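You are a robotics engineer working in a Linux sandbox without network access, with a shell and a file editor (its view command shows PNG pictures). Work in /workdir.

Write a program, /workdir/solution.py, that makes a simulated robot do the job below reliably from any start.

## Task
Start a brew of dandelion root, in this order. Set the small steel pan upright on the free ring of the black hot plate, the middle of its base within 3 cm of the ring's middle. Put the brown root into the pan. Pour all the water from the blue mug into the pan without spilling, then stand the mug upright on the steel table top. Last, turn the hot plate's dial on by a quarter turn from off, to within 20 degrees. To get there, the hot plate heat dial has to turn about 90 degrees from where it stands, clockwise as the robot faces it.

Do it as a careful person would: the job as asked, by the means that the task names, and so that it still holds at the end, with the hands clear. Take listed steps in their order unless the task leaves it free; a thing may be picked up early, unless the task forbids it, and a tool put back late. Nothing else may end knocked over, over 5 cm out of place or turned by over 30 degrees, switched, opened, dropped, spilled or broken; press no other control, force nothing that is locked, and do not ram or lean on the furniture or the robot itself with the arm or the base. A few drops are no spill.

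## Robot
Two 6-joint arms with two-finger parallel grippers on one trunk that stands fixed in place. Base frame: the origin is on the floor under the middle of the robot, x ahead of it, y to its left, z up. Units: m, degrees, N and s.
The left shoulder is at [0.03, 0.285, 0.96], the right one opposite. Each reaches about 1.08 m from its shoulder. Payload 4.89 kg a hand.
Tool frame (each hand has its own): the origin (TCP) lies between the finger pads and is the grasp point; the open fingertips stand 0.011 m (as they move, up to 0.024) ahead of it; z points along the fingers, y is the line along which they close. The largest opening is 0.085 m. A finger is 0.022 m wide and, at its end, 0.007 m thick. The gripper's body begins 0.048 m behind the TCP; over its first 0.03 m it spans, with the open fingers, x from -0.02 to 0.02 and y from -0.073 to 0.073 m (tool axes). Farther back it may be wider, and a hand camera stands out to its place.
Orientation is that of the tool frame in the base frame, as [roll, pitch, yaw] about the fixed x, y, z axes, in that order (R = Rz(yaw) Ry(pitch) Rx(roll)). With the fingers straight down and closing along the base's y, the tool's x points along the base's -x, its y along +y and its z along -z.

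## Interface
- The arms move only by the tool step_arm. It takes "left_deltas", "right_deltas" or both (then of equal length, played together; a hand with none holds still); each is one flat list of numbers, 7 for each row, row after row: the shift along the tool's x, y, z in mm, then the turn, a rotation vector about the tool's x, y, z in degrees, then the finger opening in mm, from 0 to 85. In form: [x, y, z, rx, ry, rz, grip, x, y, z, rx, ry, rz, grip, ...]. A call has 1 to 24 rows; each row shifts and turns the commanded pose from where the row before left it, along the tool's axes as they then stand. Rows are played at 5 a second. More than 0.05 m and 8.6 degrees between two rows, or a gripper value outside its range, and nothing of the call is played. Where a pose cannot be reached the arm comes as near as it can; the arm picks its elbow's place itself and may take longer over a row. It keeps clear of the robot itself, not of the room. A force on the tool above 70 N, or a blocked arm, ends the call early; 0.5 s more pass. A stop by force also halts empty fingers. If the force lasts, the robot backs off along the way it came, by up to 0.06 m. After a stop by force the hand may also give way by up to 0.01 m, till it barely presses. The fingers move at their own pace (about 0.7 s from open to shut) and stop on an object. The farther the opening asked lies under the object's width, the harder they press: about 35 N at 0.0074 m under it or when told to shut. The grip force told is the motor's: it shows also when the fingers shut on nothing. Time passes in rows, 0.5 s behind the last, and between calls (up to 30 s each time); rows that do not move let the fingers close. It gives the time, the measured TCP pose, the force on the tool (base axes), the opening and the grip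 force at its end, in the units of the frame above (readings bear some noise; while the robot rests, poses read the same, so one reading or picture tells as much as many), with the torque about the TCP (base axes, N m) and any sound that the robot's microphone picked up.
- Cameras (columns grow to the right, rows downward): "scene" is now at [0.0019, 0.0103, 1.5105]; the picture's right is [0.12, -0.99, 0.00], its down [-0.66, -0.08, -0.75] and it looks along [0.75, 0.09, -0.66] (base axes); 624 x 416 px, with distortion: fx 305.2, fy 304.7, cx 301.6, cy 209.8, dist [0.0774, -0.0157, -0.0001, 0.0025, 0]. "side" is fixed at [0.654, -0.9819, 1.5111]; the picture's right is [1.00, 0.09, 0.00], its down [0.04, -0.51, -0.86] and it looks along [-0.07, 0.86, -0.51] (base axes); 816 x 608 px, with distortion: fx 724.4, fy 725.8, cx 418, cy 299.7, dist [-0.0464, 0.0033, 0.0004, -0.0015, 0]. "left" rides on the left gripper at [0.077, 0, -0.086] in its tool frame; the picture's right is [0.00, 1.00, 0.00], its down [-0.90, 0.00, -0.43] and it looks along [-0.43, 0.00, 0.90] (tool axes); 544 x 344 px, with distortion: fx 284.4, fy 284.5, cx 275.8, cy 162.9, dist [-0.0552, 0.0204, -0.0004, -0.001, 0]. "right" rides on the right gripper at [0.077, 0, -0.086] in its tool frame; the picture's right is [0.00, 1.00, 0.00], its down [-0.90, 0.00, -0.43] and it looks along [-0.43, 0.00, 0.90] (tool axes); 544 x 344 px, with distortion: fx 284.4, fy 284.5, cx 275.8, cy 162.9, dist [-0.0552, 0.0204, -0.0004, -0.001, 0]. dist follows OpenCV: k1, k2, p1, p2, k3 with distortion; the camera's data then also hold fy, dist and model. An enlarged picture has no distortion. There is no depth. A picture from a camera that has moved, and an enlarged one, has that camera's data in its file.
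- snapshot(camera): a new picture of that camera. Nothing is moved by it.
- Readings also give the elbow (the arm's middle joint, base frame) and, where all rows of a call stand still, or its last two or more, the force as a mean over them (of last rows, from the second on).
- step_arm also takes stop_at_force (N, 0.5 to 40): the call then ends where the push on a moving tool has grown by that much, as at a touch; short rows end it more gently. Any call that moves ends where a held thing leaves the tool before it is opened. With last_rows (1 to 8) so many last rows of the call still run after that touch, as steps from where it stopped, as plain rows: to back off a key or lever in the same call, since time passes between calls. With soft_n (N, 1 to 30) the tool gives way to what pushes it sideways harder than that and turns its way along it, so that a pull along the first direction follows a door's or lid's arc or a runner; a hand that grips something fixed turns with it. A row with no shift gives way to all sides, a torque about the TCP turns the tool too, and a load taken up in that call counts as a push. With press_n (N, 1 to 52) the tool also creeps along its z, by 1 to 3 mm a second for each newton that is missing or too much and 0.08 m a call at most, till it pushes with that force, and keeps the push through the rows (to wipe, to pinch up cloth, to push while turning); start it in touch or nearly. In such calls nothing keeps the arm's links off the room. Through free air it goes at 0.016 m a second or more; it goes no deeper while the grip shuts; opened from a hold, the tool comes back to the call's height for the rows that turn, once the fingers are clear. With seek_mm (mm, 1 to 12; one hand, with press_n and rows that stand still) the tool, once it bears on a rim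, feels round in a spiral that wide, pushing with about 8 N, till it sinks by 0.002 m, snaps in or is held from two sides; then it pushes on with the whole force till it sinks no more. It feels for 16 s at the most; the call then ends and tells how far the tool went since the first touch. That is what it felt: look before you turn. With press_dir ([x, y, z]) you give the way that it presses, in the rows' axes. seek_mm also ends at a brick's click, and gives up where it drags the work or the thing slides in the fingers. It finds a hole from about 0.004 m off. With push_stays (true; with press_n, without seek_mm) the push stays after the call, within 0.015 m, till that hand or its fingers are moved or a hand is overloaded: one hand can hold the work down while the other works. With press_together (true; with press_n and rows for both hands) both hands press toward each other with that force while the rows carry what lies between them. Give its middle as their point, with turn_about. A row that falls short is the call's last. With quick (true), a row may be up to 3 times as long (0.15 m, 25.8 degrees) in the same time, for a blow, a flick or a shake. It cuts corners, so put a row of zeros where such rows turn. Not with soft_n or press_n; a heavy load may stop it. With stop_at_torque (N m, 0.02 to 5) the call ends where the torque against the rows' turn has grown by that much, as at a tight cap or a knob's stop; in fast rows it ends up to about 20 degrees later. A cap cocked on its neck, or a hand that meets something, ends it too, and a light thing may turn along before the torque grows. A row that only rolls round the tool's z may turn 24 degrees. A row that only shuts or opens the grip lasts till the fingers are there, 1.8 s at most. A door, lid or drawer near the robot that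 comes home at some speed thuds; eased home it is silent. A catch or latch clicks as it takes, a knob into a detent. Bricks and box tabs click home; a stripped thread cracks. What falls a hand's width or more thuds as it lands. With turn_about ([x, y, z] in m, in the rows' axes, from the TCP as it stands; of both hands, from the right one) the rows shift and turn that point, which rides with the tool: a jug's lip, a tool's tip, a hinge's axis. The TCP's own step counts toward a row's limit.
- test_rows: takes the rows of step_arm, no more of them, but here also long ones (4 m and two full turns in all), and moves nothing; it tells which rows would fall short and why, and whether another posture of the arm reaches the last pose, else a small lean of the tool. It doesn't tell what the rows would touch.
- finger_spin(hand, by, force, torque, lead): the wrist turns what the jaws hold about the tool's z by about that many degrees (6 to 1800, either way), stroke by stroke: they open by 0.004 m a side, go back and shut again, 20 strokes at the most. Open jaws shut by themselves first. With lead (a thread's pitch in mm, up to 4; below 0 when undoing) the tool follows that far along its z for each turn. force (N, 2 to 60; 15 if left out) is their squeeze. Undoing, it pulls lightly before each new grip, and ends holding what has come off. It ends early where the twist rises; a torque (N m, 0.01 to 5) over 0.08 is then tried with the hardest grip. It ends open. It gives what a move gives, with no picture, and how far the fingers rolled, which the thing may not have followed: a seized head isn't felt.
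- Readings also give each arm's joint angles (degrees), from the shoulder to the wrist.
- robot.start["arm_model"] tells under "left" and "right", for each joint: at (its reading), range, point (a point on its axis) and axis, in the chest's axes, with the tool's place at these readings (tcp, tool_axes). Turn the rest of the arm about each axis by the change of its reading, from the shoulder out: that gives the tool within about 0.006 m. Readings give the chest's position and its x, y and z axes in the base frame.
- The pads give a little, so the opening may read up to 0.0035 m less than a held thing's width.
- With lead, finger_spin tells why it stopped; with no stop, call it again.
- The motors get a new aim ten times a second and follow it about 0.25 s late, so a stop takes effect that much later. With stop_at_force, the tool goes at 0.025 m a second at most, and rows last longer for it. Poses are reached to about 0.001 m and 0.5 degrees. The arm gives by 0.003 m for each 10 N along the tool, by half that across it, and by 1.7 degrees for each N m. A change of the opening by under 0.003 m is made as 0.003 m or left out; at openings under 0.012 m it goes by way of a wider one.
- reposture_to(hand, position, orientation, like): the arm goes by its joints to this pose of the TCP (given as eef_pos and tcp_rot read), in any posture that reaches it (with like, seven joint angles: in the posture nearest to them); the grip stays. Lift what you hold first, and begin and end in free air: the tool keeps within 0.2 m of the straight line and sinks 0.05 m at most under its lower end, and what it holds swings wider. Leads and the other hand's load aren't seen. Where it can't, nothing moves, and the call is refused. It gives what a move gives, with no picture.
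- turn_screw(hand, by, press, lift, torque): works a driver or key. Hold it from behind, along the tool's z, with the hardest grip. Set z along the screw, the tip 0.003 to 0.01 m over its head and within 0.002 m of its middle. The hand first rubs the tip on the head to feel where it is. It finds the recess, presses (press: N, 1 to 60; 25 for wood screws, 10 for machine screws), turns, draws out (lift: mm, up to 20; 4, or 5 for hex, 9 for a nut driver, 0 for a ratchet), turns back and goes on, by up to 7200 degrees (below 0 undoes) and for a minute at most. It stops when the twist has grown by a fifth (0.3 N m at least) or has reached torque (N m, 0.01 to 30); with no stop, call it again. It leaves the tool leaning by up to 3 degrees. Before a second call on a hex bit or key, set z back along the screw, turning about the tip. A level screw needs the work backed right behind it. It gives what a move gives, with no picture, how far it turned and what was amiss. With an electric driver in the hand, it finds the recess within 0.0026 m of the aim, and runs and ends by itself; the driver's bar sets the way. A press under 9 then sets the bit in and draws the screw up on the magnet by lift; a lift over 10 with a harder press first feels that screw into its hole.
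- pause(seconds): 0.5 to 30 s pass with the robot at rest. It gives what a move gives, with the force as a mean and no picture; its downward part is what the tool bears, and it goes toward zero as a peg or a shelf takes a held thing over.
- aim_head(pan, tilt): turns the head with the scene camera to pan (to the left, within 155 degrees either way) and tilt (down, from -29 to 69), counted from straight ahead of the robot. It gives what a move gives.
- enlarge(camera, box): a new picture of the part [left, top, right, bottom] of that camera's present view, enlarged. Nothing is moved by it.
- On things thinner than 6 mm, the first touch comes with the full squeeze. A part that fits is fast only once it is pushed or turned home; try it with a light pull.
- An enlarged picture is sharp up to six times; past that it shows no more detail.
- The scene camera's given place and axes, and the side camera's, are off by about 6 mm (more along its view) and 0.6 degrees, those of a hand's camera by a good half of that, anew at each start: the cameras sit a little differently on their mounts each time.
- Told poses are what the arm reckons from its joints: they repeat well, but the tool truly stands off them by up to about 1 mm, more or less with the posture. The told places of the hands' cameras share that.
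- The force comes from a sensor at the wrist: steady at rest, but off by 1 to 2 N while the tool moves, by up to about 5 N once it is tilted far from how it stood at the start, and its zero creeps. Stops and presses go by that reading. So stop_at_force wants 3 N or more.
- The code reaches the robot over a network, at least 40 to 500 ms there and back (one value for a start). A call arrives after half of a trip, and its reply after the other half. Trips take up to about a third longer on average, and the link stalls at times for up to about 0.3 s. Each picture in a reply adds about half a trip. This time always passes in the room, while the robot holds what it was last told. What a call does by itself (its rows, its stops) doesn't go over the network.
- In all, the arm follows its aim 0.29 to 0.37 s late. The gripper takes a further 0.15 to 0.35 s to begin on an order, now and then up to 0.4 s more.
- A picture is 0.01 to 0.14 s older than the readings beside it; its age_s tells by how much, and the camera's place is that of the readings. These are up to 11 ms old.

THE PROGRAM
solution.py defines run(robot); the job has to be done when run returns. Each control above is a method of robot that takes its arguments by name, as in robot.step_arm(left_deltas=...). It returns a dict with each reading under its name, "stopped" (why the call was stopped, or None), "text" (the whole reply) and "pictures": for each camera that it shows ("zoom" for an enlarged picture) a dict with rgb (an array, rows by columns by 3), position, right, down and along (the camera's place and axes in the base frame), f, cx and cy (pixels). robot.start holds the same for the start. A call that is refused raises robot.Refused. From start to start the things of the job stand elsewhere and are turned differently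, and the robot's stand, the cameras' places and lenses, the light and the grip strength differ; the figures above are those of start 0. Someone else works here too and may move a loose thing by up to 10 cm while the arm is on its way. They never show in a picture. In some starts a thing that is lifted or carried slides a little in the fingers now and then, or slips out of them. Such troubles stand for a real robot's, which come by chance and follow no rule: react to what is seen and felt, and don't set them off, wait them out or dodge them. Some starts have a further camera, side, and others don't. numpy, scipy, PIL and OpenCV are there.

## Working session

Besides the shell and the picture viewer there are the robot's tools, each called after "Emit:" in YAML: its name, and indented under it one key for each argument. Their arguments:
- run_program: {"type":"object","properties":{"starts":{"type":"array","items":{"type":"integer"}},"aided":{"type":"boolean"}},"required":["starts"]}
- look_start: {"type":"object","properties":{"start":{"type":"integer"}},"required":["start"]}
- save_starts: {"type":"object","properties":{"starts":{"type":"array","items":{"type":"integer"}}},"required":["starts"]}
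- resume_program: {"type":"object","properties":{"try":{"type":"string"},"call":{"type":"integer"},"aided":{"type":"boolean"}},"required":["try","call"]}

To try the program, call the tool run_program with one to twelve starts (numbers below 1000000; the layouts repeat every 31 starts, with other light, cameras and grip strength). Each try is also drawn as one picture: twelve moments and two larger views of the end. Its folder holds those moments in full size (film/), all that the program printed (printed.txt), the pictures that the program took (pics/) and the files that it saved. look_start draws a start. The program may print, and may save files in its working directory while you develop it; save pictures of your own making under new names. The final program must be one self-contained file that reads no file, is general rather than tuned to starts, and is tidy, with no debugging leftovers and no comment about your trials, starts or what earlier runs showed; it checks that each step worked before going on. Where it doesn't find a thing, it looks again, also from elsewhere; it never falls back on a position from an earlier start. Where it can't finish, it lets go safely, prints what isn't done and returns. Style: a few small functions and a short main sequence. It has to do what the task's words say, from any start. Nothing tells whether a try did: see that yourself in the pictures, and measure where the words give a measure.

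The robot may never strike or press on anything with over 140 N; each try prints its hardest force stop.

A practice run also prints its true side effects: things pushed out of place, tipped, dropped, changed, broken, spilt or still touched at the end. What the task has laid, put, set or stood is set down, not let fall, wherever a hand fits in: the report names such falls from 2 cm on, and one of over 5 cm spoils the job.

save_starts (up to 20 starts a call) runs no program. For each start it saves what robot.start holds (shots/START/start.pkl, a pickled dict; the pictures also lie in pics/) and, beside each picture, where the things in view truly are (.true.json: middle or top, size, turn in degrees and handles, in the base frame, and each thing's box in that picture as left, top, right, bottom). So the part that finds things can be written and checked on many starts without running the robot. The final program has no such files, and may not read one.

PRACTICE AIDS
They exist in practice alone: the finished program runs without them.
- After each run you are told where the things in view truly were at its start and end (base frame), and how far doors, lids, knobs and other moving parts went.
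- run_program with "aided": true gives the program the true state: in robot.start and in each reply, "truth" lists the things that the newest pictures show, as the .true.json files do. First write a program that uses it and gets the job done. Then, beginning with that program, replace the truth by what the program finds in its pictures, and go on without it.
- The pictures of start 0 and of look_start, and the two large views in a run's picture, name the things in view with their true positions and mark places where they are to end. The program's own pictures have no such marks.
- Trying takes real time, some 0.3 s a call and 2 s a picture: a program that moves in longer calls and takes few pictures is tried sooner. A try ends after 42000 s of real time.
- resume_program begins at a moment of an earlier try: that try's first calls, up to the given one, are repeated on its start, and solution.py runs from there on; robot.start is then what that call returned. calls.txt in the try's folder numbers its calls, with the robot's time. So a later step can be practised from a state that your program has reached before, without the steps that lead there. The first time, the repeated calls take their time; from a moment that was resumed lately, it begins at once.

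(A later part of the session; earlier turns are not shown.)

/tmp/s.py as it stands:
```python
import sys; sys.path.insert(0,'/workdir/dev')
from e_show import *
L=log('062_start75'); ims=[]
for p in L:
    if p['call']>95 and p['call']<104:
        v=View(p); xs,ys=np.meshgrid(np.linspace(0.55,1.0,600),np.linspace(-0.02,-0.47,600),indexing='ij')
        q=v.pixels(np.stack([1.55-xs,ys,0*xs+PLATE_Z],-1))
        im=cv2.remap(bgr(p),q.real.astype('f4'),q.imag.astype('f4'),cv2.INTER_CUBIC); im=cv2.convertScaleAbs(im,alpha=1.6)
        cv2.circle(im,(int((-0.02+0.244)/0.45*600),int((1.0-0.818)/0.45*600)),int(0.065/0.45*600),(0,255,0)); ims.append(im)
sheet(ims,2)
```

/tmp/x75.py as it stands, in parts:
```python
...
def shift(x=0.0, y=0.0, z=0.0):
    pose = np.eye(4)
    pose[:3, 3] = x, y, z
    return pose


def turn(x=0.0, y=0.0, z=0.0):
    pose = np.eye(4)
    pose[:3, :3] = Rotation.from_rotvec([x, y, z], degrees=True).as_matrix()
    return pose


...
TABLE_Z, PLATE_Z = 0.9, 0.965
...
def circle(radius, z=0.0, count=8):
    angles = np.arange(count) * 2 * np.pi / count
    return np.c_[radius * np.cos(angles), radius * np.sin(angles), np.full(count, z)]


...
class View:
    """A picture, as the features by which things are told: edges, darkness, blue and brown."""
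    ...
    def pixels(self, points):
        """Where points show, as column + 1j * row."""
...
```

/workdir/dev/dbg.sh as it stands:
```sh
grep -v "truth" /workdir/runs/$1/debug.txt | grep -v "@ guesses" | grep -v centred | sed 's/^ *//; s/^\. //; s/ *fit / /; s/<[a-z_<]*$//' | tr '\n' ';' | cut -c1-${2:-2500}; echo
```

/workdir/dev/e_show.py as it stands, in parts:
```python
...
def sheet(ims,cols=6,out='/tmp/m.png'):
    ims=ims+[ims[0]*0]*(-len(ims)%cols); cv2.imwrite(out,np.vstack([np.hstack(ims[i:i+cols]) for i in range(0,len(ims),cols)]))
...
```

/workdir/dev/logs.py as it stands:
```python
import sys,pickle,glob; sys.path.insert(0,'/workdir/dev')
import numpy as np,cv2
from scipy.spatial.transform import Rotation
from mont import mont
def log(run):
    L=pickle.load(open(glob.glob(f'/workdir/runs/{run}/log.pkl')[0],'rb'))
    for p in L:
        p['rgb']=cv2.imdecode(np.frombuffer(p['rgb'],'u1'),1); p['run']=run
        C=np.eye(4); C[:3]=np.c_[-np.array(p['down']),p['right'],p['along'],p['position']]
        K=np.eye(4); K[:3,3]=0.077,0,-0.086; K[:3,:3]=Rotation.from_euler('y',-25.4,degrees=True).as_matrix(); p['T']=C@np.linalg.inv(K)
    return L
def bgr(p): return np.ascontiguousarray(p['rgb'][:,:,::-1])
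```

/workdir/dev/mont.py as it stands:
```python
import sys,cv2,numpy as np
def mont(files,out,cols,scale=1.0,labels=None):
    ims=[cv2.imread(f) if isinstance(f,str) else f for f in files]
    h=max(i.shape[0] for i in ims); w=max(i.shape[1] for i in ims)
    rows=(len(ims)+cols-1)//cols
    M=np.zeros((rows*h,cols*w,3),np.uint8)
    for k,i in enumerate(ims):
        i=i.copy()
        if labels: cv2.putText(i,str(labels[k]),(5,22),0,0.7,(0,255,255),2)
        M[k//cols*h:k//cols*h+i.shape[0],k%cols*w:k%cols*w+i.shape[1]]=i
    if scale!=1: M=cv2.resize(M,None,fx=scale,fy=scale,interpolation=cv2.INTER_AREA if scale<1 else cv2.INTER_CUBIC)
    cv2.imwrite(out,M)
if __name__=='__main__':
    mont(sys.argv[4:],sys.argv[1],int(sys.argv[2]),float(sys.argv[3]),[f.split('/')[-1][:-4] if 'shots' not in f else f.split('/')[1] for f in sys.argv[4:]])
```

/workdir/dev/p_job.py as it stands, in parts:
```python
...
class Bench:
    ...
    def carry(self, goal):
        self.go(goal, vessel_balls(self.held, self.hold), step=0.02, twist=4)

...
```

Emit:
run_program:
  starts: [78,79,80,81,82,83,84,85,86,87,88,89]
  aided: true

```text
start 78: the program ran to its end; ended at 255 s after 111 calls; force stops 0; side effects: none; picture: runs/068_start78/film.png
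truly, at the start (base frame, m): milk pan middle [0.863, 0.029, 0.949], turned 180.0 degrees; hot plate top [0.865, -0.2, 0.965], turned -90.0 degrees; dandelion root middle [0.627, -0.138, 0.908], turned 66.0 degrees; enamel mug middle [0.663, 0.297, 0.94], turned -84.0 degrees; cooking table top top [0.874, 0.15, 0.9], turned -90.0 degrees; hot plate heat dial middle [0.669, -0.28, 0.937], turned to 210.0 degrees (shut 210.0, open 0.0)
truly, at the end (base frame, m): milk pan middle [0.828, -0.264, 1.014], turned -118.0 degrees; hot plate top [0.865, -0.2, 0.965], turned -90.0 degrees; dandelion root middle [0.861, -0.211, 1.004], turned 127.0 degrees; pan top [0.866, -0.2, 0.97], turned -118.0 degrees; enamel mug middle [0.713, 0.085, 0.94], turned 9.0 degrees; cooking table top top [0.874, 0.15, 0.9], turned -90.0 degrees; hot plate heat dial middle [0.669, -0.28, 0.937], turned to 119.8 degrees (shut 210.0, open 0.0)
truly, parts that move: hot plate heat dial turns from 210 (shut) to 0 (open) degrees: 210 at the start, 119.8 to 210 on the way, 119.8 at the end; mini oven temperature dial turns from 0 (shut) to 270 (open) degrees: -0 at the start, -0 to -0 on the way, -0 at the end; mini oven timer dial turns from 0 (shut) to 270 (open) degrees: -0 at the start, -0 to -0 on the way, -0 at the end; mini oven door turns from 0 (shut) to 88 (open) degrees: -0 at the start, -0 to -0 on the way, -0 at the end; kettle lid turns from 0 (shut) to 82 (open) degrees: -0 at the start, -0 to -0 on the way, -0 at the end; kettle switch turns from 0 (shut) to 14 (open) degrees: 0 at the start, 0 to 0 on the way, 0 at the end

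start 79: the program ran to its end; ended at 206 s after 99 calls; force stops 0; side effects: none; picture: runs/068_start79/film.png
truly, at the start (base frame, m): milk pan middle [0.907, 0.086, 0.949], turned 180.0 degrees; hot plate top [0.865, -0.2, 0.965], turned -90.0 degrees; dandelion root middle [0.599, -0.06, 0.908], turned -85.0 degrees; enamel mug middle [0.648, 0.373, 0.94], turned 8.0 degrees; cooking table top top [0.874, 0.15, 0.9], turned -90.0 degrees; hot plate heat dial middle [0.669, -0.28, 0.937], turned to 210.0 degrees (shut 210.0, open 0.0); mini oven temperature dial middle [0.733, 0.268, 1.092], turned to -0.0 degrees (shut 0.0, open 270.0); mini oven timer dial middle [0.733, 0.268, 0.994], turned to -0.0 degrees (shut 0.0, open 270.0); mini oven door middle [0.747, 0.489, 1.043], turned to -0.0 degrees (shut 0.0, open 88.0)
truly, at the end (base frame, m): milk pan middle [0.857, -0.121, 1.014], turned 95.0 degrees; hot plate top [0.866, -0.2, 0.965], turned -90.0 degrees; dandelion root middle [0.875, -0.196, 1.006], turned -114.0 degrees; pan top [0.86, -0.196, 0.97], turned 95.0 degrees; enamel mug middle [0.709, 0.101, 0.94], turned 21.0 degrees; cooking table top top [0.874, 0.15, 0.9], turned -90.0 degrees; hot plate heat dial middle [0.669, -0.279, 0.937], turned to 118.9 degrees (shut 210.0, open 0.0)
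truly, parts that move: hot plate heat dial turns from 210 (shut) to 0 (open) degrees: 210 at the start, 118.9 to 210 on the way, 118.9 at the end; mini oven temperature dial turns from 0 (shut) to 270 (open) degrees: -0 at the start, -0 to -0 on the way, -0 at the end; mini oven timer dial turns from 0 (shut) to 270 (open) degrees: -0 at the start, -0 to -0 on the way, -0 at the end; mini oven door turns from 0 (shut) to 88 (open) degrees: -0 at the start, -0 to -0 on the way, -0 at the end; kettle lid turns from 0 (shut) to 82 (open) degrees: -0 at the start, -0 to -0 on the way, -0 at the end

start 80: the program ran to its end; ended at 212 s after 97 calls; force stops 0; side effects: none; picture: runs/068_start80/film.png
truly, at the start (base frame, m): milk pan middle [0.765, 0.19, 0.949], turned 180.0 degrees; hot plate top [0.815, -0.15, 0.965], turned -90.0 degrees; dandelion root middle [0.564, -0.027, 0.908], turned -95.0 degrees; enamel mug middle [0.589, 0.38, 0.94], turned -127.0 degrees; hot plate heat dial middle [0.619, -0.23, 0.937], turned to 210.0 degrees (shut 210.0, open 0.0); mini oven temperature dial middle [0.683, 0.318, 1.092], turned to -0.0 degrees (shut 0.0, open 270.0); mini oven timer dial middle [0.683, 0.318, 0.994], turned to -0.0 degrees (shut 0.0, open 270.0)
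truly, at the end (base frame, m): milk pan middle [0.771, -0.207, 1.014], turned -125.0 degrees; hot plate top [0.815, -0.15, 0.965], turned -90.0 degrees; dandelion root middle [0.829, -0.145, 1.01], turned -96.0 degrees; pan top [0.816, -0.148, 0.97], turned -125.0 degrees; enamel mug middle [0.638, 0.123, 0.94], turned -136.0 degrees; cooking table top top [0.824, 0.2, 0.9], turned -90.0 degrees; hot plate heat dial middle [0.619, -0.23, 0.937], turned to 120.8 degrees (shut 210.0, open 0.0)
truly, parts that move: hot plate heat dial turns from 210 (shut) to 0 (open) degrees: 210 at the start, 120.8 to 210 on the way, 120.8 at the end; mini oven temperature dial turns from 0 (shut) to 270 (open) degrees: -0 at the start, -0 to -0 on the way, -0 at the end; mini oven timer dial turns from 0 (shut) to 270 (open) degrees: -0 at the start, -0 to -0 on the way, -0 at the end; mini oven door turns from 0 (shut) to 88 (open) degrees: -0 at the start, -0 to -0 on the way, -0 at the end; kettle lid turns from 0 (shut) to 82 (open) degrees: -0 at the start, -0 to -0 on the way, -0 at the end; kettle switch turns from 0 (shut) to 14 (open) degrees: 0 at the start, 0 to 0 on the way, 0 at the end

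start 81: the program ran to its end; ended at 285 s after 114 calls; force stops 0; side effects: none; picture: runs/068_start81/film.png
truly, at the start (base frame, m): milk pan middle [0.865, 0.033, 0.949], turned 180.0 degrees; hot plate top [0.815, -0.25, 0.965], turned -90.0 degrees; dandelion root middle [0.638, -0.015, 0.908], turned -34.0 degrees; enamel mug middle [0.603, 0.277, 0.94], turned -108.0 degrees; cooking table top top [0.824, 0.1, 0.9], turned -90.0 degrees; hot plate heat dial middle [0.619, -0.33, 0.937], turned to 210.0 degrees (shut 210.0, open 0.0); mini oven temperature dial middle [0.683, 0.219, 1.092], turned to -0.0 degrees (shut 0.0, open 270.0); mini oven timer dial middle [0.683, 0.219, 0.994], turned to -0.0 degrees (shut 0.0, open 270.0)
truly, at the end (base frame, m): milk pan middle [0.766, -0.312, 1.014], turned -123.0 degrees; hot plate top [0.815, -0.25, 0.965], turned -90.0 degrees; dandelion root middle [0.806, -0.25, 1.009], turned -63.0 degrees; pan top [0.81, -0.251, 0.97], turned -123.0 degrees; enamel mug middle [0.628, 0.027, 0.94], turned 178.0 degrees; cooking table top top [0.824, 0.1, 0.9], turned -90.0 degrees; hot plate heat dial middle [0.619, -0.33, 0.937], turned to 119.6 degrees (shut 210.0, open 0.0)
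truly, parts that move: hot plate heat dial turns from 210 (shut) to 0 (open) degrees: 210 at the start, 119.6 to 210 on the way, 119.6 at the end; mini oven temperature dial turns from 0 (shut) to 270 (open) degrees: -0 at the start, -0 to -0 on the way, -0 at the end; mini oven timer dial turns from 0 (shut) to 270 (open) degrees: -0 at the start, -0 to -0 on the way, -0 at the end; mini oven door turns from 0 (shut) to 88 (open) degrees: -0 at the start, -0 to -0 on the way, -0 at the end; kettle switch turns from 0 (shut) to 14 (open) degrees: 0 at the start, 0 to 0 on the way, 0 at the end
the pan seems to have been moved. I'll try again.

start 82: the program ran to its end; ended at 238 s after 98 calls; force stops 0; side effects: none; picture: runs/068_start82/film.png
truly, at the start (base frame, m): milk pan middle [0.844, 0.06, 0.949], turned 180.0 degrees; hot plate top [0.815, -0.2, 0.965], turned -90.0 degrees; dandelion root middle [0.564, 0.161, 0.908], turned -57.0 degrees; enamel mug middle [0.61, 0.341, 0.94], turned -173.0 degrees; cooking table top top [0.824, 0.15, 0.9], turned -90.0 degrees; hot plate heat dial middle [0.619, -0.28, 0.937], turned to 210.0 degrees (shut 210.0, open 0.0); mini oven temperature dial middle [0.683, 0.268, 1.092], turned to -0.0 degrees (shut 0.0, open 270.0); mini oven timer dial middle [0.683, 0.268, 0.994], turned to -0.0 degrees (shut 0.0, open 270.0); mini oven door middle [0.697, 0.489, 1.043], turned to -0.0 degrees (shut 0.0, open 88.0)
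truly, at the end (base frame, m): milk pan middle [0.819, -0.126, 1.014], turned 89.0 degrees; hot plate top [0.815, -0.2, 0.965], turned -90.0 degrees; dandelion root middle [0.814, -0.197, 1.005], turned -60.0 degrees; pan top [0.814, -0.201, 0.97], turned 89.0 degrees; enamel mug middle [0.638, 0.077, 0.94], turned -147.0 degrees; cooking table top top [0.824, 0.15, 0.9], turned -90.0 degrees; hot plate heat dial middle [0.618, -0.279, 0.937], turned to 120.1 degrees (shut 210.0, open 0.0)
truly, parts that move: hot plate heat dial turns from 210 (shut) to 0 (open) degrees: 210 at the start, 119.9 to 210 on the way, 120.1 at the end; mini oven temperature dial turns from 0 (shut) to 270 (open) degrees: -0 at the start, -0 to -0 on the way, -0 at the end; mini oven timer dial turns from 0 (shut) to 270 (open) degrees: -0 at the start, -0 to -0 on the way, -0 at the end; mini oven door turns from 0 (shut) to 88 (open) degrees: -0 at the start, -0 to -0 on the way, -0 at the end; kettle lid turns from 0 (shut) to 82 (open) degrees: -0 at the start, -0 to -0 on the way, -0 at the end; kettle switch turns from 0 (shut) to 14 (open) degrees: 0 at the start, 0 to 0 on the way, 0 at the end

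start 83: the program ran to its end; ended at 202 s after 97 calls; force stops 0; side effects: none; picture: runs/068_start83/film.png
truly, at the start (base frame, m): milk pan middle [0.855, 0.118, 0.949], turned 180.0 degrees; hot plate top [0.815, -0.2, 0.965], turned -90.0 degrees; dandelion root middle [0.58, -0.127, 0.908], turned -100.0 degrees; enamel mug middle [0.622, 0.327, 0.94], turned -109.0 degrees; cooking table top top [0.824, 0.15, 0.9], turned -90.0 degrees; hot plate heat dial middle [0.619, -0.28, 0.937], turned to 210.0 degrees (shut 210.0, open 0.0); mini oven temperature dial middle [0.683, 0.268, 1.092], turned to -0.0 degrees (shut 0.0, open 270.0)
truly, at the end (base frame, m): milk pan middle [0.779, -0.26, 1.014], turned -124.0 degrees; hot plate top [0.815, -0.2, 0.965], turned -90.0 degrees; dandelion root middle [0.82, -0.202, 1.005], turned -61.0 degrees; pan top [0.824, -0.2, 0.97], turned -124.0 degrees; enamel mug middle [0.639, 0.074, 0.94], turned 179.0 degrees; cooking table top top [0.824, 0.15, 0.9], turned -90.0 degrees; hot plate heat dial middle [0.618, -0.279, 0.937], turned to 121.0 degrees (shut 210.0, open 0.0)
truly, parts that move: hot plate heat dial turns from 210 (shut) to 0 (open) degrees: 210 at the start, 121 to 210 on the way, 121 at the end; mini oven temperature dial turns from 0 (shut) to 270 (open) degrees: -0 at the start, -0 to -0 on the way, -0 at the end; mini oven timer dial turns from 0 (shut) to 270 (open) degrees: -0 at the start, -0 to -0 on the way, -0 at the end; mini oven door turns from 0 (shut) to 88 (open) degrees: -0 at the start, -0 to -0 on the way, -0 at the end

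start 84: the program ran to its end; ended at 235 s after 99 calls; force stops 0; side effects: none; picture: runs/068_start84/film.png
truly, at the start (base frame, m): milk pan middle [0.823, 0.135, 0.949], turned 180.0 degrees; hot plate top [0.815, -0.15, 0.965], turned -90.0 degrees; dandelion root middle [0.568, 0.148, 0.908], turned -54.0 degrees; enamel mug middle [0.579, 0.288, 0.94], turned 167.0 degrees; cooking table top top [0.824, 0.2, 0.9], turned -90.0 degrees; hot plate heat dial middle [0.619, -0.23, 0.937], turned to 210.0 degrees (shut 210.0, open 0.0); mini oven temperature dial middle [0.683, 0.318, 1.092], turned to -0.0 degrees (shut 0.0, open 270.0)
truly, at the end (base frame, m): milk pan middle [0.812, -0.077, 1.014], turned 94.0 degrees; hot plate top [0.815, -0.15, 0.965], turned -90.0 degrees; dandelion root middle [0.814, -0.145, 1.005], turned -82.0 degrees; pan top [0.814, -0.152, 0.97], turned 94.0 degrees; enamel mug middle [0.639, 0.14, 0.94], turned 166.0 degrees; cooking table top top [0.824, 0.2, 0.9], turned -90.0 degrees; hot plate heat dial middle [0.618, -0.229, 0.937], turned to 119.9 degrees (shut 210.0, open 0.0)
truly, parts that move: hot plate heat dial turns from 210 (shut) to 0 (open) degrees: 210 at the start, 119.9 to 210 on the way, 119.9 at the end; mini oven temperature dial turns from 0 (shut) to 270 (open) degrees: -0 at the start, -0 to -0 on the way, -0 at the end; mini oven timer dial turns from 0 (shut) to 270 (open) degrees: -0 at the start, -0 to -0 on the way, -0 at the end; mini oven door turns from 0 (shut) to 88 (open) degrees: -0 at the start, -0 to -0 on the way, -0 at the end; kettle switch turns from 0 (shut) to 14 (open) degrees: 0 at the start, 0 to 0 on the way, 0 at the end

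start 85: the program ran to its end; ended at 233 s after 105 calls; force stops 0; side effects: none; picture: runs/068_start85/film.png
truly, at the start (base frame, m): milk pan middle [0.857, 0.011, 0.949], turned 180.0 degrees; hot plate top [0.865, -0.25, 0.965], turned -90.0 degrees; dandelion root middle [0.617, -0.019, 0.908], turned 129.0 degrees; enamel mug middle [0.65, 0.115, 0.94], turned 90.0 degrees; cooking table top top [0.874, 0.1, 0.9], turned -90.0 degrees; hot plate heat dial middle [0.669, -0.33, 0.937], turned to 210.0 degrees (shut 210.0, open 0.0); mini oven temperature dial middle [0.733, 0.219, 1.092], turned to -0.0 degrees (shut 0.0, open 270.0); hot plate middle [0.845, -0.25, 0.932], turned -90.0 degrees
truly, at the end (base frame, m): milk pan middle [0.83, -0.31, 1.014], turned -114.0 degrees; hot plate top [0.865, -0.25, 0.965], turned -90.0 degrees; dandelion root middle [0.866, -0.246, 1.003], turned 127.0 degrees; pan top [0.863, -0.243, 0.97], turned -114.0 degrees; enamel mug middle [0.684, 0.042, 0.94], turned 141.0 degrees; cooking table top top [0.874, 0.1, 0.9], turned -90.0 degrees; hot plate heat dial middle [0.668, -0.329, 0.937], turned to 119.2 degrees (shut 210.0, open 0.0)
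truly, parts that move: hot plate heat dial turns from 210 (shut) to 0 (open) degrees: 210 at the start, 119.2 to 210 on the way, 119.2 at the end; mini oven temperature dial turns from 0 (shut) to 270 (open) degrees: -0 at the start, -0 to -0 on the way, -0 at the end; mini oven timer dial turns from 0 (shut) to 270 (open) degrees: -0 at the start, -0 to -0 on the way, -0 at the end; mini oven door turns from 0 (shut) to 88 (open) degrees: -0 at the start, -0 to -0 on the way, -0 at the end; kettle lid turns from 0 (shut) to 82 (open) degrees: -0 at the start, -0 to -0 on the way, -0 at the end; kettle switch turns from 0 (shut) to 14 (open) degrees: 0 at the start, 0 to 0 on the way, 0 at the end

start 86: the program ran to its end; ended at 209 s after 102 calls; force stops 0; side effects: spilled 22 ml or g; something was spilt; picture: runs/068_start86/film.png
truly, at the start (base frame, m): milk pan middle [0.805, -0.015, 0.949], turned 180.0 degrees; hot plate top [0.815, -0.25, 0.965], turned -90.0 degrees; dandelion root middle [0.565, -0.042, 0.908], turned 105.0 degrees; enamel mug middle [0.624, 0.184, 0.94], turned 2.0 degrees; cooking table top top [0.824, 0.1, 0.9], turned -90.0 degrees; hot plate heat dial middle [0.619, -0.33, 0.937], turned to 210.0 degrees (shut 210.0, open 0.0); mini oven temperature dial middle [0.683, 0.219, 1.092], turned to -0.0 degrees (shut 0.0, open 270.0); mini oven timer dial middle [0.683, 0.219, 0.994], turned to -0.0 degrees (shut 0.0, open 270.0)
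truly, at the end (base frame, m): milk pan middle [0.77, -0.31, 1.014], turned -121.0 degrees; hot plate top [0.815, -0.25, 0.965], turned -90.0 degrees; dandelion root middle [0.816, -0.251, 1.004], turned 121.0 degrees; pan top [0.812, -0.248, 0.97], turned -121.0 degrees; enamel mug middle [0.653, 0.044, 0.94], turned 34.0 degrees; cooking table top top [0.824, 0.1, 0.9], turned -90.0 degrees; hot plate heat dial middle [0.619, -0.33, 0.937], turned to 119.5 degrees (shut 210.0, open 0.0)
truly, parts that move: hot plate heat dial turns from 210 (shut) to 0 (open) degrees: 210 at the start, 119.5 to 210 on the way, 119.5 at the end; mini oven temperature dial turns from 0 (shut) to 270 (open) degrees: -0 at the start, -0 to -0 on the way, -0 at the end; mini oven timer dial turns from 0 (shut) to 270 (open) degrees: -0 at the start, -0 to -0 on the way, -0 at the end; mini oven door turns from 0 (shut) to 88 (open) degrees: -0 at the start, -0 to -0 on the way, -0 at the end; kettle lid turns from 0 (shut) to 82 (open) degrees: -0 at the start, -0 to -0 on the way, -0 at the end; kettle switch turns from 0 (shut) to 14 (open) degrees: 0 at the start, 0 to 0 on the way, 0 at the end
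the pan seems to have been moved. I'll try again.

start 87: the program ran to its end; ended at 194 s after 95 calls; force stops 0; side effects: none; picture: runs/068_start87/film.png
truly, at the start (base frame, m): milk pan middle [0.651, 0.136, 0.949], turned 180.0 degrees; hot plate top [0.815, -0.15, 0.965], turned -90.0 degrees; dandelion root middle [0.564, -0.183, 0.908], turned -60.0 degrees; pan top [0.726, 0.133, 0.905], turned 180.0 degrees; enamel mug middle [0.607, 0.309, 0.94], turned -45.0 degrees; cooking table top top [0.824, 0.2, 0.9], turned -90.0 degrees; hot plate heat dial middle [0.619, -0.23, 0.937], turned to 210.0 degrees (shut 210.0, open 0.0); mini oven temperature dial middle [0.683, 0.318, 1.092], turned to -0.0 degrees (shut 0.0, open 270.0); mini oven timer dial middle [0.683, 0.318, 0.994], turned to -0.0 degrees (shut 0.0, open 270.0)
truly, at the end (base frame, m): milk pan middle [0.814, -0.076, 1.014], turned 93.0 degrees; hot plate top [0.815, -0.15, 0.965], turned -90.0 degrees; dandelion root middle [0.815, -0.146, 1.003], turned -87.0 degrees; pan top [0.815, -0.151, 0.97], turned 93.0 degrees; enamel mug middle [0.637, 0.121, 0.94], turned -159.0 degrees; cooking table top top [0.824, 0.2, 0.9], turned -90.0 degrees; hot plate heat dial middle [0.618, -0.229, 0.937], turned to 120.0 degrees (shut 210.0, open 0.0)
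truly, parts that move: hot plate heat dial turns from 210 (shut) to 0 (open) degrees: 210 at the start, 120 to 210 on the way, 120 at the end; mini oven temperature dial turns from 0 (shut) to 270 (open) degrees: -0 at the start, -0 to -0 on the way, -0 at the end; mini oven timer dial turns from 0 (shut) to 270 (open) degrees: -0 at the start, -0 to -0 on the way, -0 at the end; mini oven door turns from 0 (shut) to 88 (open) degrees: -0 at the start, -0 to -0 on the way, -0 at the end; kettle lid turns from 0 (shut) to 82 (open) degrees: -0 at the start, -0 to -0 on the way, -0 at the end; kettle switch turns from 0 (shut) to 14 (open) degrees: 0 at the start, 0 to 0 on the way, 0 at the end

start 88: the program ran to its end; ended at 218 s after 115 calls; force stops 0; side effects: none; picture: runs/068_start88/film.png
truly, at the start (base frame, m): milk pan middle [0.868, 0.039, 0.949], turned 180.0 degrees; hot plate top [0.815, -0.2, 0.965], turned -90.0 degrees; dandelion root middle [0.582, -0.184, 0.908], turned -74.0 degrees; enamel mug middle [0.642, 0.174, 0.94], turned 109.0 degrees; cooking table top top [0.824, 0.15, 0.9], turned -90.0 degrees; hot plate heat dial middle [0.619, -0.28, 0.937], turned to 210.0 degrees (shut 210.0, open 0.0); mini oven temperature dial middle [0.683, 0.268, 1.092], turned to -0.0 degrees (shut 0.0, open 270.0); mini oven timer dial middle [0.683, 0.268, 0.994], turned to -0.0 degrees (shut 0.0, open 270.0)
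truly, at the end (base frame, m): milk pan middle [0.779, -0.264, 1.014], turned -118.0 degrees; hot plate top [0.816, -0.2, 0.965], turned -90.0 degrees; dandelion root middle [0.813, -0.196, 1.004], turned -85.0 degrees; pan top [0.817, -0.2, 0.97], turned -118.0 degrees; enamel mug middle [0.635, 0.093, 0.94], turned 149.0 degrees; cooking table top top [0.824, 0.15, 0.9], turned -90.0 degrees; hot plate heat dial middle [0.619, -0.28, 0.937], turned to 120.1 degrees (shut 210.0, open 0.0)
truly, parts that move: hot plate heat dial turns from 210 (shut) to 0 (open) degrees: 210 at the start, 120.1 to 210 on the way, 120.1 at the end; mini oven temperature dial turns from 0 (shut) to 270 (open) degrees: -0 at the start, -0 to -0 on the way, -0 at the end; mini oven timer dial turns from 0 (shut) to 270 (open) degrees: -0 at the start, -0 to -0 on the way, -0 at the end; mini oven door turns from 0 (shut) to 88 (open) degrees: -0 at the start, -0 to -0 on the way, -0 at the end; kettle lid turns from 0 (shut) to 82 (open) degrees: -0 at the start, -0 to -0 on the way, -0 at the end; kettle switch turns from 0 (shut) to 14 (open) degrees: 0 at the start, 0 to 0 on the way, 0 at the end
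   STOP 18 play<move<go<carry<stand<move_vessel<set_pan stopped in row 4 (right hand): the held thing left the tool; the commanded pose is now the measured one
the arm was stopped: stopped in row 4 (right hand): the held thing left the tool; the commanded pose is now the measured one. I'll try again.

start 89: the program ran to its end; ended at 229 s after 99 calls; force stops 0; side effects: none; picture: runs/068_start89/film.png
truly, at the start (base frame, m): milk pan middle [0.534, 0.678, 0.949], turned -135.0 degrees; hot plate top [0.718, 0.435, 0.965], turned -45.0 degrees; dandelion root middle [0.458, 0.303, 0.908], turned 137.0 degrees; pan top [0.589, 0.729, 0.905], turned -135.0 degrees; enamel mug middle [0.308, 0.541, 0.94], turned 135.0 degrees; cooking table top top [0.477, 0.689, 0.9], turned -45.0 degrees; hot plate heat dial middle [0.635, 0.239, 0.937], turned to 210.0 degrees (shut 210.0, open 0.0); mini oven temperature dial middle [0.293, 0.672, 1.092], turned to -0.0 degrees (shut 0.0, open 270.0); mini oven timer dial middle [0.293, 0.672, 0.994], turned to -0.0 degrees (shut 0.0, open 270.0); hot plate middle [0.704, 0.42, 0.932], turned -45.0 degrees
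truly, at the end (base frame, m): milk pan middle [0.734, 0.356, 1.014], turned -78.0 degrees; hot plate top [0.719, 0.434, 0.965], turned -45.0 degrees; dandelion root middle [0.722, 0.423, 1.01], turned 132.0 degrees; pan top [0.721, 0.43, 0.97], turned -78.0 degrees; enamel mug middle [0.396, 0.528, 0.94], turned 85.0 degrees; cooking table top top [0.477, 0.689, 0.9], turned -45.0 degrees; hot plate heat dial middle [0.637, 0.239, 0.937], turned to 120.7 degrees (shut 210.0, open 0.0); mini oven temperature dial middle [0.293, 0.672, 1.092], turned to -0.0 degrees (shut 0.0, open 270.0); mini oven timer dial middle [0.293, 0.672, 0.994], turned to -0.0 degrees (shut 0.0, open 270.0); mini oven door middle [0.147, 0.838, 1.043], turned to -0.0 degrees (shut 0.0, open 88.0)
truly, parts that move: hot plate heat dial turns from 210 (shut) to 0 (open) degrees: 210 at the start, 120.7 to 210 on the way, 120.7 at the end; mini oven temperature dial turns from 0 (shut) to 270 (open) degrees: -0 at the start, -0 to -0 on the way, -0 at the end; mini oven timer dial turns from 0 (shut) to 270 (open) degrees: -0 at the start, -0 to -0 on the way, -0 at the end; mini oven door turns from 0 (shut) to 88 (open) degrees: -0 at the start, -0 to -0 on the way, -0 at the end; kettle lid turns from 0 (shut) to 82 (open) degrees: -0 at the start, -0 to -0 on the way, -0 at the end
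```

```bash
cd /workdir; for r in 068_start86; do echo == $r; sh dev/dbg.sh $r 4000 | sed 's/np.float64//g'; done; grep "truth enamel" runs/068_start86/debug.txt | cut -c13-; grep -E "truth|STOP|heard|= pan" runs/068_start88/debug.txt | head -12; echo; grep -h -E "\. glance" runs/068_*/debug.txt | sed 's/@.*//; s/np.float64//g' | cut -c1-20 | tr '\n' ';'; sed -i "s/,'off',\[round.*for k in (0,.028)\],/,/" dev/e_lip.py; python dev/e_lip.py '068*'
```

```text
== 068_start86
 1.22 @ find_plate; 1.34 @ find_plate;pan 1.06 0.97 0.0189 @ locate;= pan 0.070 0.227 0.900 180 err 2 3 0; 0.14 @ confirm;the pan seems to have been moved. I'll try again.;pan 1.04 0.41 0.012 @ locate;= pan 0.123 0.305 0.900 178 err 1 2 1; 0.68 @ confirm;stood at [-0.0001 -0.0001 -0.0006] 0.0076 @ stand;pan 1.2 0.44 0.0112 @ locate;= pan 0.007 -0.001 0.965 -120 err -1 4 1;pan 1.25 0.53 0.0123 @ locate;= pan 0.006 -0.001 0.965 -120 err -1 3 1; 0.9 @ root_is_in_pan; 0.0 @ find_root_in_pan; 1.51 @ locate;= root -0.242 0.208 0.907 107 err 1 -2 2; 1.3 @ confirm;root touch -0.0017 tilt 0.0 @ take_root;root grip 0.01 21.5 @ take_root; 0.72 @ confirm;laid [ 0.0003 -0.0008 -0.0002] 0.0096 21.0 @ add_root; 0.65 @ root_is_in_pan; 1.42 @ find_root_in_pan;pan 1.18 0.53 0.0052 @ locate;= pan 0.004 0.004 0.965 -120 err -3 -1 1;mug 1.43 0.81 0.32 @ locate;= mug -0.200 0.436 0.900 2 err 0 4 0;pour plan 0.69 @ take_mug; 1.21 @ confirm;pan 1.03 0.55 0.13 @ glance;glance ((0.009726313227917865), (4.000000000000042)) @ glance; 1.23 @ find_held_mug;mug tilt 2.76 slid 0.012 3 0.0096 @ check_mug;pour 0.72 ((0.02719984735433572), (10.184157050711455)) @ pour_water; 1.46 @ find_held_mug;mug tilt 108.22 slid 0.014 8 0.0096 @ check_mug; 1.4 @ find_held_mug;mug tilt 1.15 slid 0.002 1 0.0096 @ check_mug;stood at [-0.0006 -0.0004  0.0016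] 0.0092 @ stand;mug 1.35 0.94 0.41 @ locate;= mug -0.172 0.285 0.900 34 err -2 3 0; 1.06 @ find_dial;dial [-0.     -0.0002  0.002 ] 0.24 @ read_dial;97 play<move<twist_dial<turn_dial ['heard: click']; 1.21 @ find_dial;dial [ 0.     -0.0021  0.003 ] 90.49 @ read_dial;The brew is started.;calls 102 clock 208.8;

enamel mug (0.627, 0.179, 0.942, -1, 2) at play<squeeze<pinch<take_mug<pour_water
enamel mug (0.628, 0.179, 0.966, -1, 2) at play<move<pinch<take_mug<pour_water
enamel mug (0.738, -0.089, 1.125, 41, 3) at play<move<go<carry<take_mug<pour_water
enamel mug (0.86, -0.256, 1.127, 72, 9) at play<move<go<carry<take_mug<pour_water
enamel mug (0.852, -0.275, 1.133, 62, 9) at play<move<go<carry<pour_water
enamel mug (0.859, -0.283, 1.116, 64, 23) at play<move<pour_water
enamel mug (0.834, -0.253, 1.104, 39, 107) at play<move<pour_water
enamel mug (0.861, -0.277, 1.11, 60, 29) at play<move<pour_water
enamel mug (0.852, -0.265, 1.127, 62, 2) at play<move<pour_water
enamel mug (0.653, 0.047, 1.057, 37, 1) at play<move<go<carry<stand<stand_mug
enamel mug (0.652, 0.046, 1.022, 37, 2) at play<move<go<carry<stand<stand_mug
enamel mug (0.652, 0.046, 0.973, 37, 4) at play<move<stand<stand_mug
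enamel mug (0.652, 0.045, 0.943, 38, 4) at play<feel<stand<stand_mug
enamel mug (0.653, 0.044, 0.94, 34, 0) at play<squeeze<stand<stand_mug
  = pan 0.128 0.234 0.900 180 err -2 -1 0
      truth milk pan (0.87, 0.037, 0.949, -176, 0) at play<squeeze<pinch<move_vessel<set_pan
      truth milk pan (0.869, 0.039, 0.977, -179, 1) at play<move<pinch<move_vessel<set_pan
      truth milk pan (0.87, 0.038, 0.949, -166, 0) at play<move<go<carry<stand<move_vessel<set_pan
   STOP 18 play<move<go<carry<stand<move_vessel<set_pan stopped in row 4 (right hand): the held thing left the tool; the commanded pose is now the measured one
  = pan 0.128 0.252 0.900 -166 err -2 -2 -0
      truth milk pan (0.873, 0.037, 0.95, -163, 0) at play<squeeze<pinch<move_vessel<set_pan
      truth milk pan (0.872, 0.038, 0.978, -164, 1) at play<move<pinch<move_vessel<set_pan
      truth milk pan (0.776, -0.262, 1.093, -118, 1) at play<move<go<carry<stand<move_vessel<set_pan
      truth milk pan (0.778, -0.264, 1.014, -118, 1) at play<feel<stand<move_vessel<set_pan
  = pan -0.002 -0.002 0.965 -118 err 1 0 0
  = pan -0.001 -0.003 0.965 -118 err 2 1 0

  . glance ((0.01826;  . glance ((0.01043;  . glance ((0.00822;  . glance ((0.03457;  . glance ((0.02219;  . glance ((0.01406;  . glance None ;  . glance ((0.01993;  . glance ((0.01277;  . glance ((0.00972;  . glance ((0.00761;  . glance None ;  . glance None ;start78 az 122 lip [-11.  -0.  93.] tilt 114 113 root [-8.  5. 45.] 0 tcp [ 13. -13. 165.] body [100.  55. 171.] cam [ 46. 101. 210.]
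start79 az 138 lip [-10.  -0.  95.] tilt 108 106 root [-7. -8. 45.] 106 tcp [ 13. -19. 167.] body [109.  33. 177.] cam [ 62.  87. 215.]
start80 az 128 lip [ 5.  3. 97.] tilt 106 106 root [ -5. -11.  45.] 136 tcp [ 12. -21. 164.] body [110.  24. 185.] cam [ 65.  71. 233.]
start81 az -123 lip [-6.  2. 91.] tilt 117 114 root [ 1. -3. 44.] 60 tcp [ 24.  22. 162.] body [108. -48. 167.] cam [ 54. -92. 207.]
start82 az 120 lip [-10.  -3.  93.] tilt 114 109 root [ 4.  1. 41.] 180 tcp [  7. -28. 162.] body [102.  25. 179.] cam [ 56.  67. 230.]
start83 az -110 lip [-14.  -2.  92.] tilt 117 113 root [ 3. -3. 40.] 49 tcp [ 12.  11. 165.] body [ 94. -62. 170.] cam [  38. -105.  209.]
start84 az 127 lip [-3.  1. 93.] tilt 113 114 root [10.  5. 46.] 148 tcp [ 11. -27. 159.] body [105.  28. 176.] cam [ 59.  68. 228.]
start85 az 116 lip [-9. -2. 93.] tilt 115 113 root [-3. -7. 45.] 8 tcp [ 17. -25. 162.] body [110.  29. 183.] cam [ 60.  71. 232.]
start86 az 136 lip [ 5.  4. 97.] tilt 108 107 root [-8. -8. 46.] -18 tcp [ 23. -12. 170.] body [115.  48. 180.] cam [ 64.  99. 217.]
start87 az -95 lip [-8. -2. 92.] tilt 115 112 root [-4.  1. 38.] 9 tcp [ 18.   7. 164.] body [ 99. -67. 173.] cam [  41. -108.  212.]
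start88 az 121 lip [-11.   1.  92.] tilt 114 111 root [ 5.  0. 39.] 154 tcp [ 13. -19. 164.] body [106.  36. 186.] cam [ 56.  78. 234.]
start89 az 125 lip [-19. -13.  86.] tilt 119 115 root [-6.  2. 45.] 7 tcp [ 14. -24. 155.] body [ 92.  53. 157.] cam [ 35.  93. 198.]
```

```bash
cd /workdir && cat > dev/e_puddle.py <<'E'
from e_show import *
L=log(sys.argv[1]); ims=[]; c=np.array(eval(sys.argv[2])); az=float(sys.argv[3])
for p in L:
    if 'stand_mug' in p['where'] and 'locate' in p['where'] or 'check_mug' in p['where']:
        if 'check_mug' in p['where']: ims.append(cv2.resize(bgr(p),(600,380))); ims[-1]=np.pad(ims[-1],((0,120),(0,0),(0,0))); continue
        v=View(p); xs,ys=np.meshgrid(np.linspace(0.25,-0.25,500),np.linspace(0.3,-0.3,600),indexing='ij')
        q=v.pixels(carry(shift(*c,PLATE_Z)@turn(z=az),np.stack([xs,ys,0*xs],-1)))
        im=cv2.remap(bgr(p),q.real.astype('f4'),q.imag.astype('f4'),cv2.INTER_CUBIC); im=cv2.convertScaleAbs(im,alpha=1.6)
        cv2.circle(im,(300,250),65,(0,255,0)); ims.append(im)
sheet(ims,2)
E
python dev/e_puddle.py 068_start86 0.812,-0.248 136; python dev/x_mk.py 068_start86 'path=list(F@POUR@H)
hand.move(*path[1:-STROKE], step=0.015, twist=3)
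hand.move(*path[-STROKE:]); robot.pause(seconds=2.5)'
```

```text
resume at call 70
```

View /tmp/m.png

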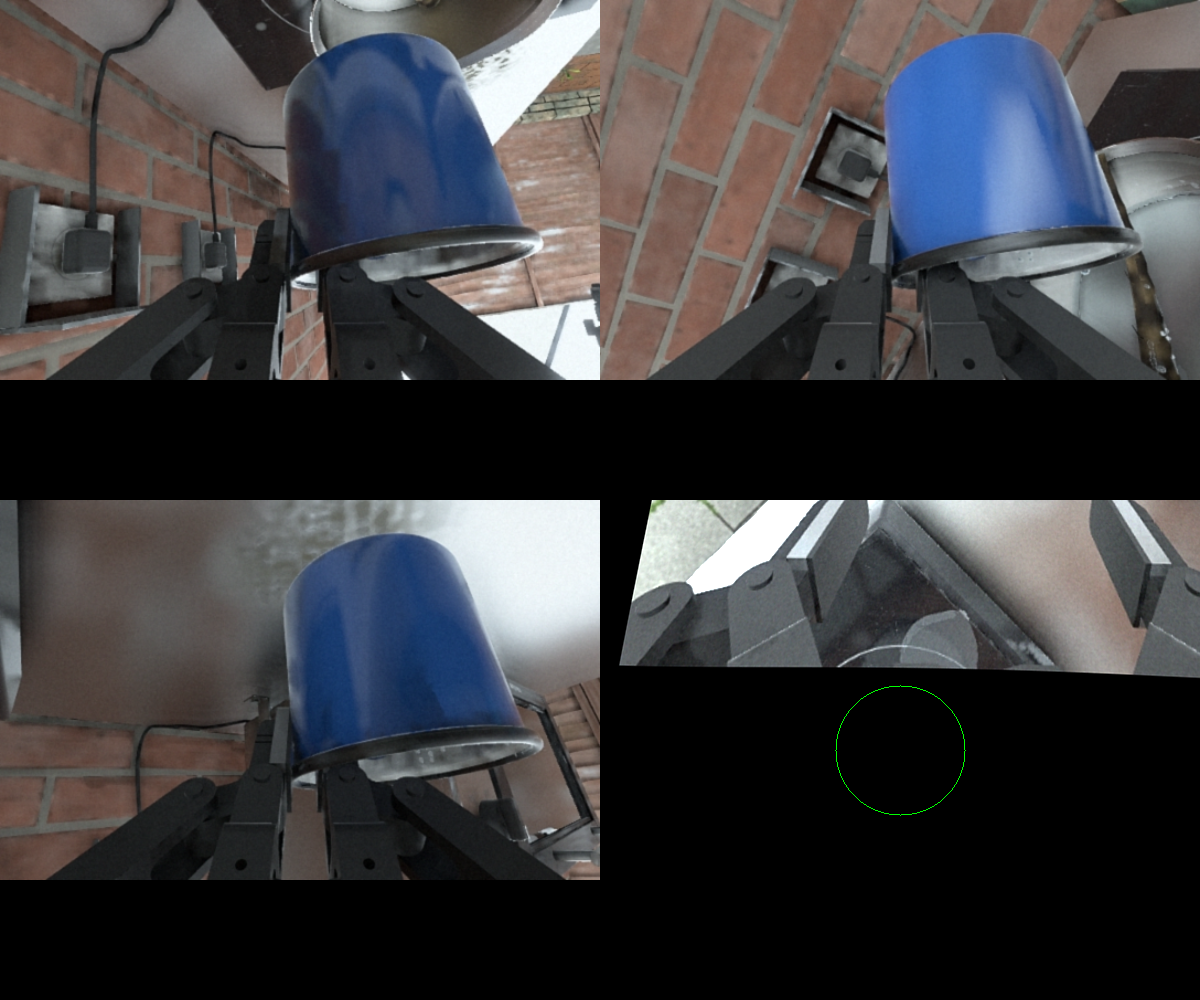

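Emit:
resume_program:
  try: "068_start86"
  call: 70

```text
start 86: the program ran to its end; ended at 150 s after 3 calls; force stops 0; side effects: mug tipped; mug is still touched; picture: runs/069_start86/film.png
truly, at the start (base frame, m): milk pan middle [0.805, -0.015, 0.949], turned 180.0 degrees; hot plate top [0.815, -0.25, 0.965], turned -90.0 degrees; dandelion root middle [0.565, -0.042, 0.908], turned 105.0 degrees; enamel mug middle [0.624, 0.184, 0.94], turned 2.0 degrees; cooking table top top [0.824, 0.1, 0.9], turned -90.0 degrees; hot plate heat dial middle [0.619, -0.33, 0.937], turned to 210.0 degrees (shut 210.0, open 0.0); mini oven temperature dial middle [0.683, 0.219, 1.092], turned to -0.0 degrees (shut 0.0, open 270.0); mini oven timer dial middle [0.683, 0.219, 0.994], turned to -0.0 degrees (shut 0.0, open 270.0)
truly, at the end (base frame, m): milk pan middle [0.77, -0.31, 1.014], turned -121.0 degrees; hot plate top [0.815, -0.25, 0.965], turned -90.0 degrees; dandelion root middle [0.817, -0.251, 1.004], turned 121.0 degrees; pan top [0.812, -0.248, 0.97], turned -121.0 degrees; enamel mug middle [0.834, -0.254, 1.104], turned 38.0 degrees; cooking table top top [0.824, 0.1, 0.9], turned -90.0 degrees; hot plate heat dial middle [0.619, -0.33, 0.937], turned to 210.0 degrees (shut 210.0, open 0.0); hot plate middle [0.795, -0.25, 0.932], turned -90.0 degrees; hot plate plug middle [1.138, -0.17, 1.12], turned -90.0 degrees; hot plate cord middle [1.081, -0.186, 0.952]; mini oven plug middle [1.138, 0.06, 1.12], turned -90.0 degrees
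truly, parts that move: hot plate heat dial turns from 210 (shut) to 0 (open) degrees: 210 at the start, 210 to 210 on the way, 210 at the end; mini oven temperature dial turns from 0 (shut) to 270 (open) degrees: -0 at the start, -0 to -0 on the way, -0 at the end; mini oven timer dial turns from 0 (shut) to 270 (open) degrees: -0 at the start, -0 to -0 on the way, -0 at the end; mini oven door turns from 0 (shut) to 88 (open) degrees: -0 at the start, -0 to -0 on the way, -0 at the end; kettle lid turns from 0 (shut) to 82 (open) degrees: -0 at the start, -0 to -0 on the way, -0 at the end
```

```bash
cd /workdir && sed -n 66,75p runs/068_start86/calls.txt; echo; tail -4 runs/069_start86/calls.txt; echo; tail -3 runs/065_start75/calls.txt; tail -2 runs/067_start75/calls.txt; python - <<'E'
import sys; sys.path.insert(0,'dev')
from logs import *
L=log('068_start86'); p=[p for p in L if 'check_mug<pour' in p['where']][-1]
for t in p['truth']:
    if t['name'] in('enamel mug','milk pan','pan'): print(t)
print([t['name'] for t in p['truth']])
E
```

```text
66 133.1 s step_arm
67 134.4 s aim_head
68 134.6 s enlarge
69 135.1 s snapshot
70 137.5 s step_arm
71 141.2 s step_arm
72 146.8 s step_arm
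73 149.9 s pause
74 150.1 s snapshot
75 156.1 s step_arm

70 137.5 s step_arm
71 141.2 s step_arm
72 146.8 s step_arm
73 149.9 s pause

87 186.2 s step_arm
88 192.0 s step_arm
89 195.3 s pause
88 192.7 s step_arm
89 196.1 s pause
{'name': 'milk pan', 'centre': [0.77, -0.31, 1.014], 'size': [0.288, 0.145, 0.098], 'yaw': -121.0, 'tilt': 0, 'foot_top_z': [0.965, 1.063], 'handles': [[0.73, -0.385, 1.041]]}
{'name': 'pan', 'top': [0.812, -0.248, 0.97], 'size': [0.093, 0.093], 'yaw': -121.0}
{'name': 'enamel mug', 'centre': [0.834, -0.253, 1.105], 'size': [0.118, 0.086, 0.08], 'yaw': 39.0, 'tilt': 107, 'foot_top_z': [1.032, 1.177], 'handles': [[0.867, -0.214, 1.078]]}
['milk pan', 'hot plate', 'dandelion root', 'pan', 'enamel mug', 'cooking table top', 'hot plate heat dial', 'hot plate', 'hot plate plug', 'hot plate cord', 'mini oven plug']
```

```bash
cd /workdir && cp solution.py /tmp/x86.py && echo 'def run(robot):
    robot.pause(seconds=1)' > solution.py
```

```text
(no output)
```

Emit:
resume_program:
  try: "068_start86"
  call: 73

```text
start 86: the program ran to its end; ended at 152 s after 1 calls; force stops 0; side effects: mug tipped; spilled 22 ml or g; mug is still touched; something was spilt; picture: runs/070_start86/film.png
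truly, at the start (base frame, m): milk pan middle [0.805, -0.015, 0.949], turned 180.0 degrees; hot plate top [0.815, -0.25, 0.965], turned -90.0 degrees; dandelion root middle [0.565, -0.042, 0.908], turned 105.0 degrees; enamel mug middle [0.624, 0.184, 0.94], turned 2.0 degrees; cooking table top top [0.824, 0.1, 0.9], turned -90.0 degrees; hot plate heat dial middle [0.619, -0.33, 0.937], turned to 210.0 degrees (shut 210.0, open 0.0); mini oven temperature dial middle [0.683, 0.219, 1.092], turned to -0.0 degrees (shut 0.0, open 270.0); mini oven timer dial middle [0.683, 0.219, 0.994], turned to -0.0 degrees (shut 0.0, open 270.0)
truly, at the end (base frame, m): milk pan middle [0.77, -0.31, 1.014], turned -121.0 degrees; hot plate top [0.815, -0.25, 0.965], turned -90.0 degrees; dandelion root middle [0.816, -0.251, 1.004], turned 121.0 degrees; pan top [0.812, -0.248, 0.97], turned -121.0 degrees; enamel mug middle [0.834, -0.253, 1.105], turned 39.0 degrees; cooking table top top [0.824, 0.1, 0.9], turned -90.0 degrees; hot plate heat dial middle [0.619, -0.33, 0.937], turned to 210.0 degrees (shut 210.0, open 0.0); hot plate middle [0.795, -0.25, 0.932], turned -90.0 degrees; hot plate plug middle [1.138, -0.17, 1.12], turned -90.0 degrees; hot plate cord middle [1.081, -0.186, 0.952]; mini oven plug middle [1.138, 0.06, 1.12], turned -90.0 degrees
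truly, parts that move: hot plate heat dial turns from 210 (shut) to 0 (open) degrees: 210 at the start, 210 to 210 on the way, 210 at the end; mini oven temperature dial turns from 0 (shut) to 270 (open) degrees: -0 at the start, -0 to -0 on the way, -0 at the end; mini oven timer dial turns from 0 (shut) to 270 (open) degrees: -0 at the start, -0 to -0 on the way, -0 at the end; kettle lid turns from 0 (shut) to 82 (open) degrees: -0 at the start, -0 to -0 on the way, -0 at the end
```

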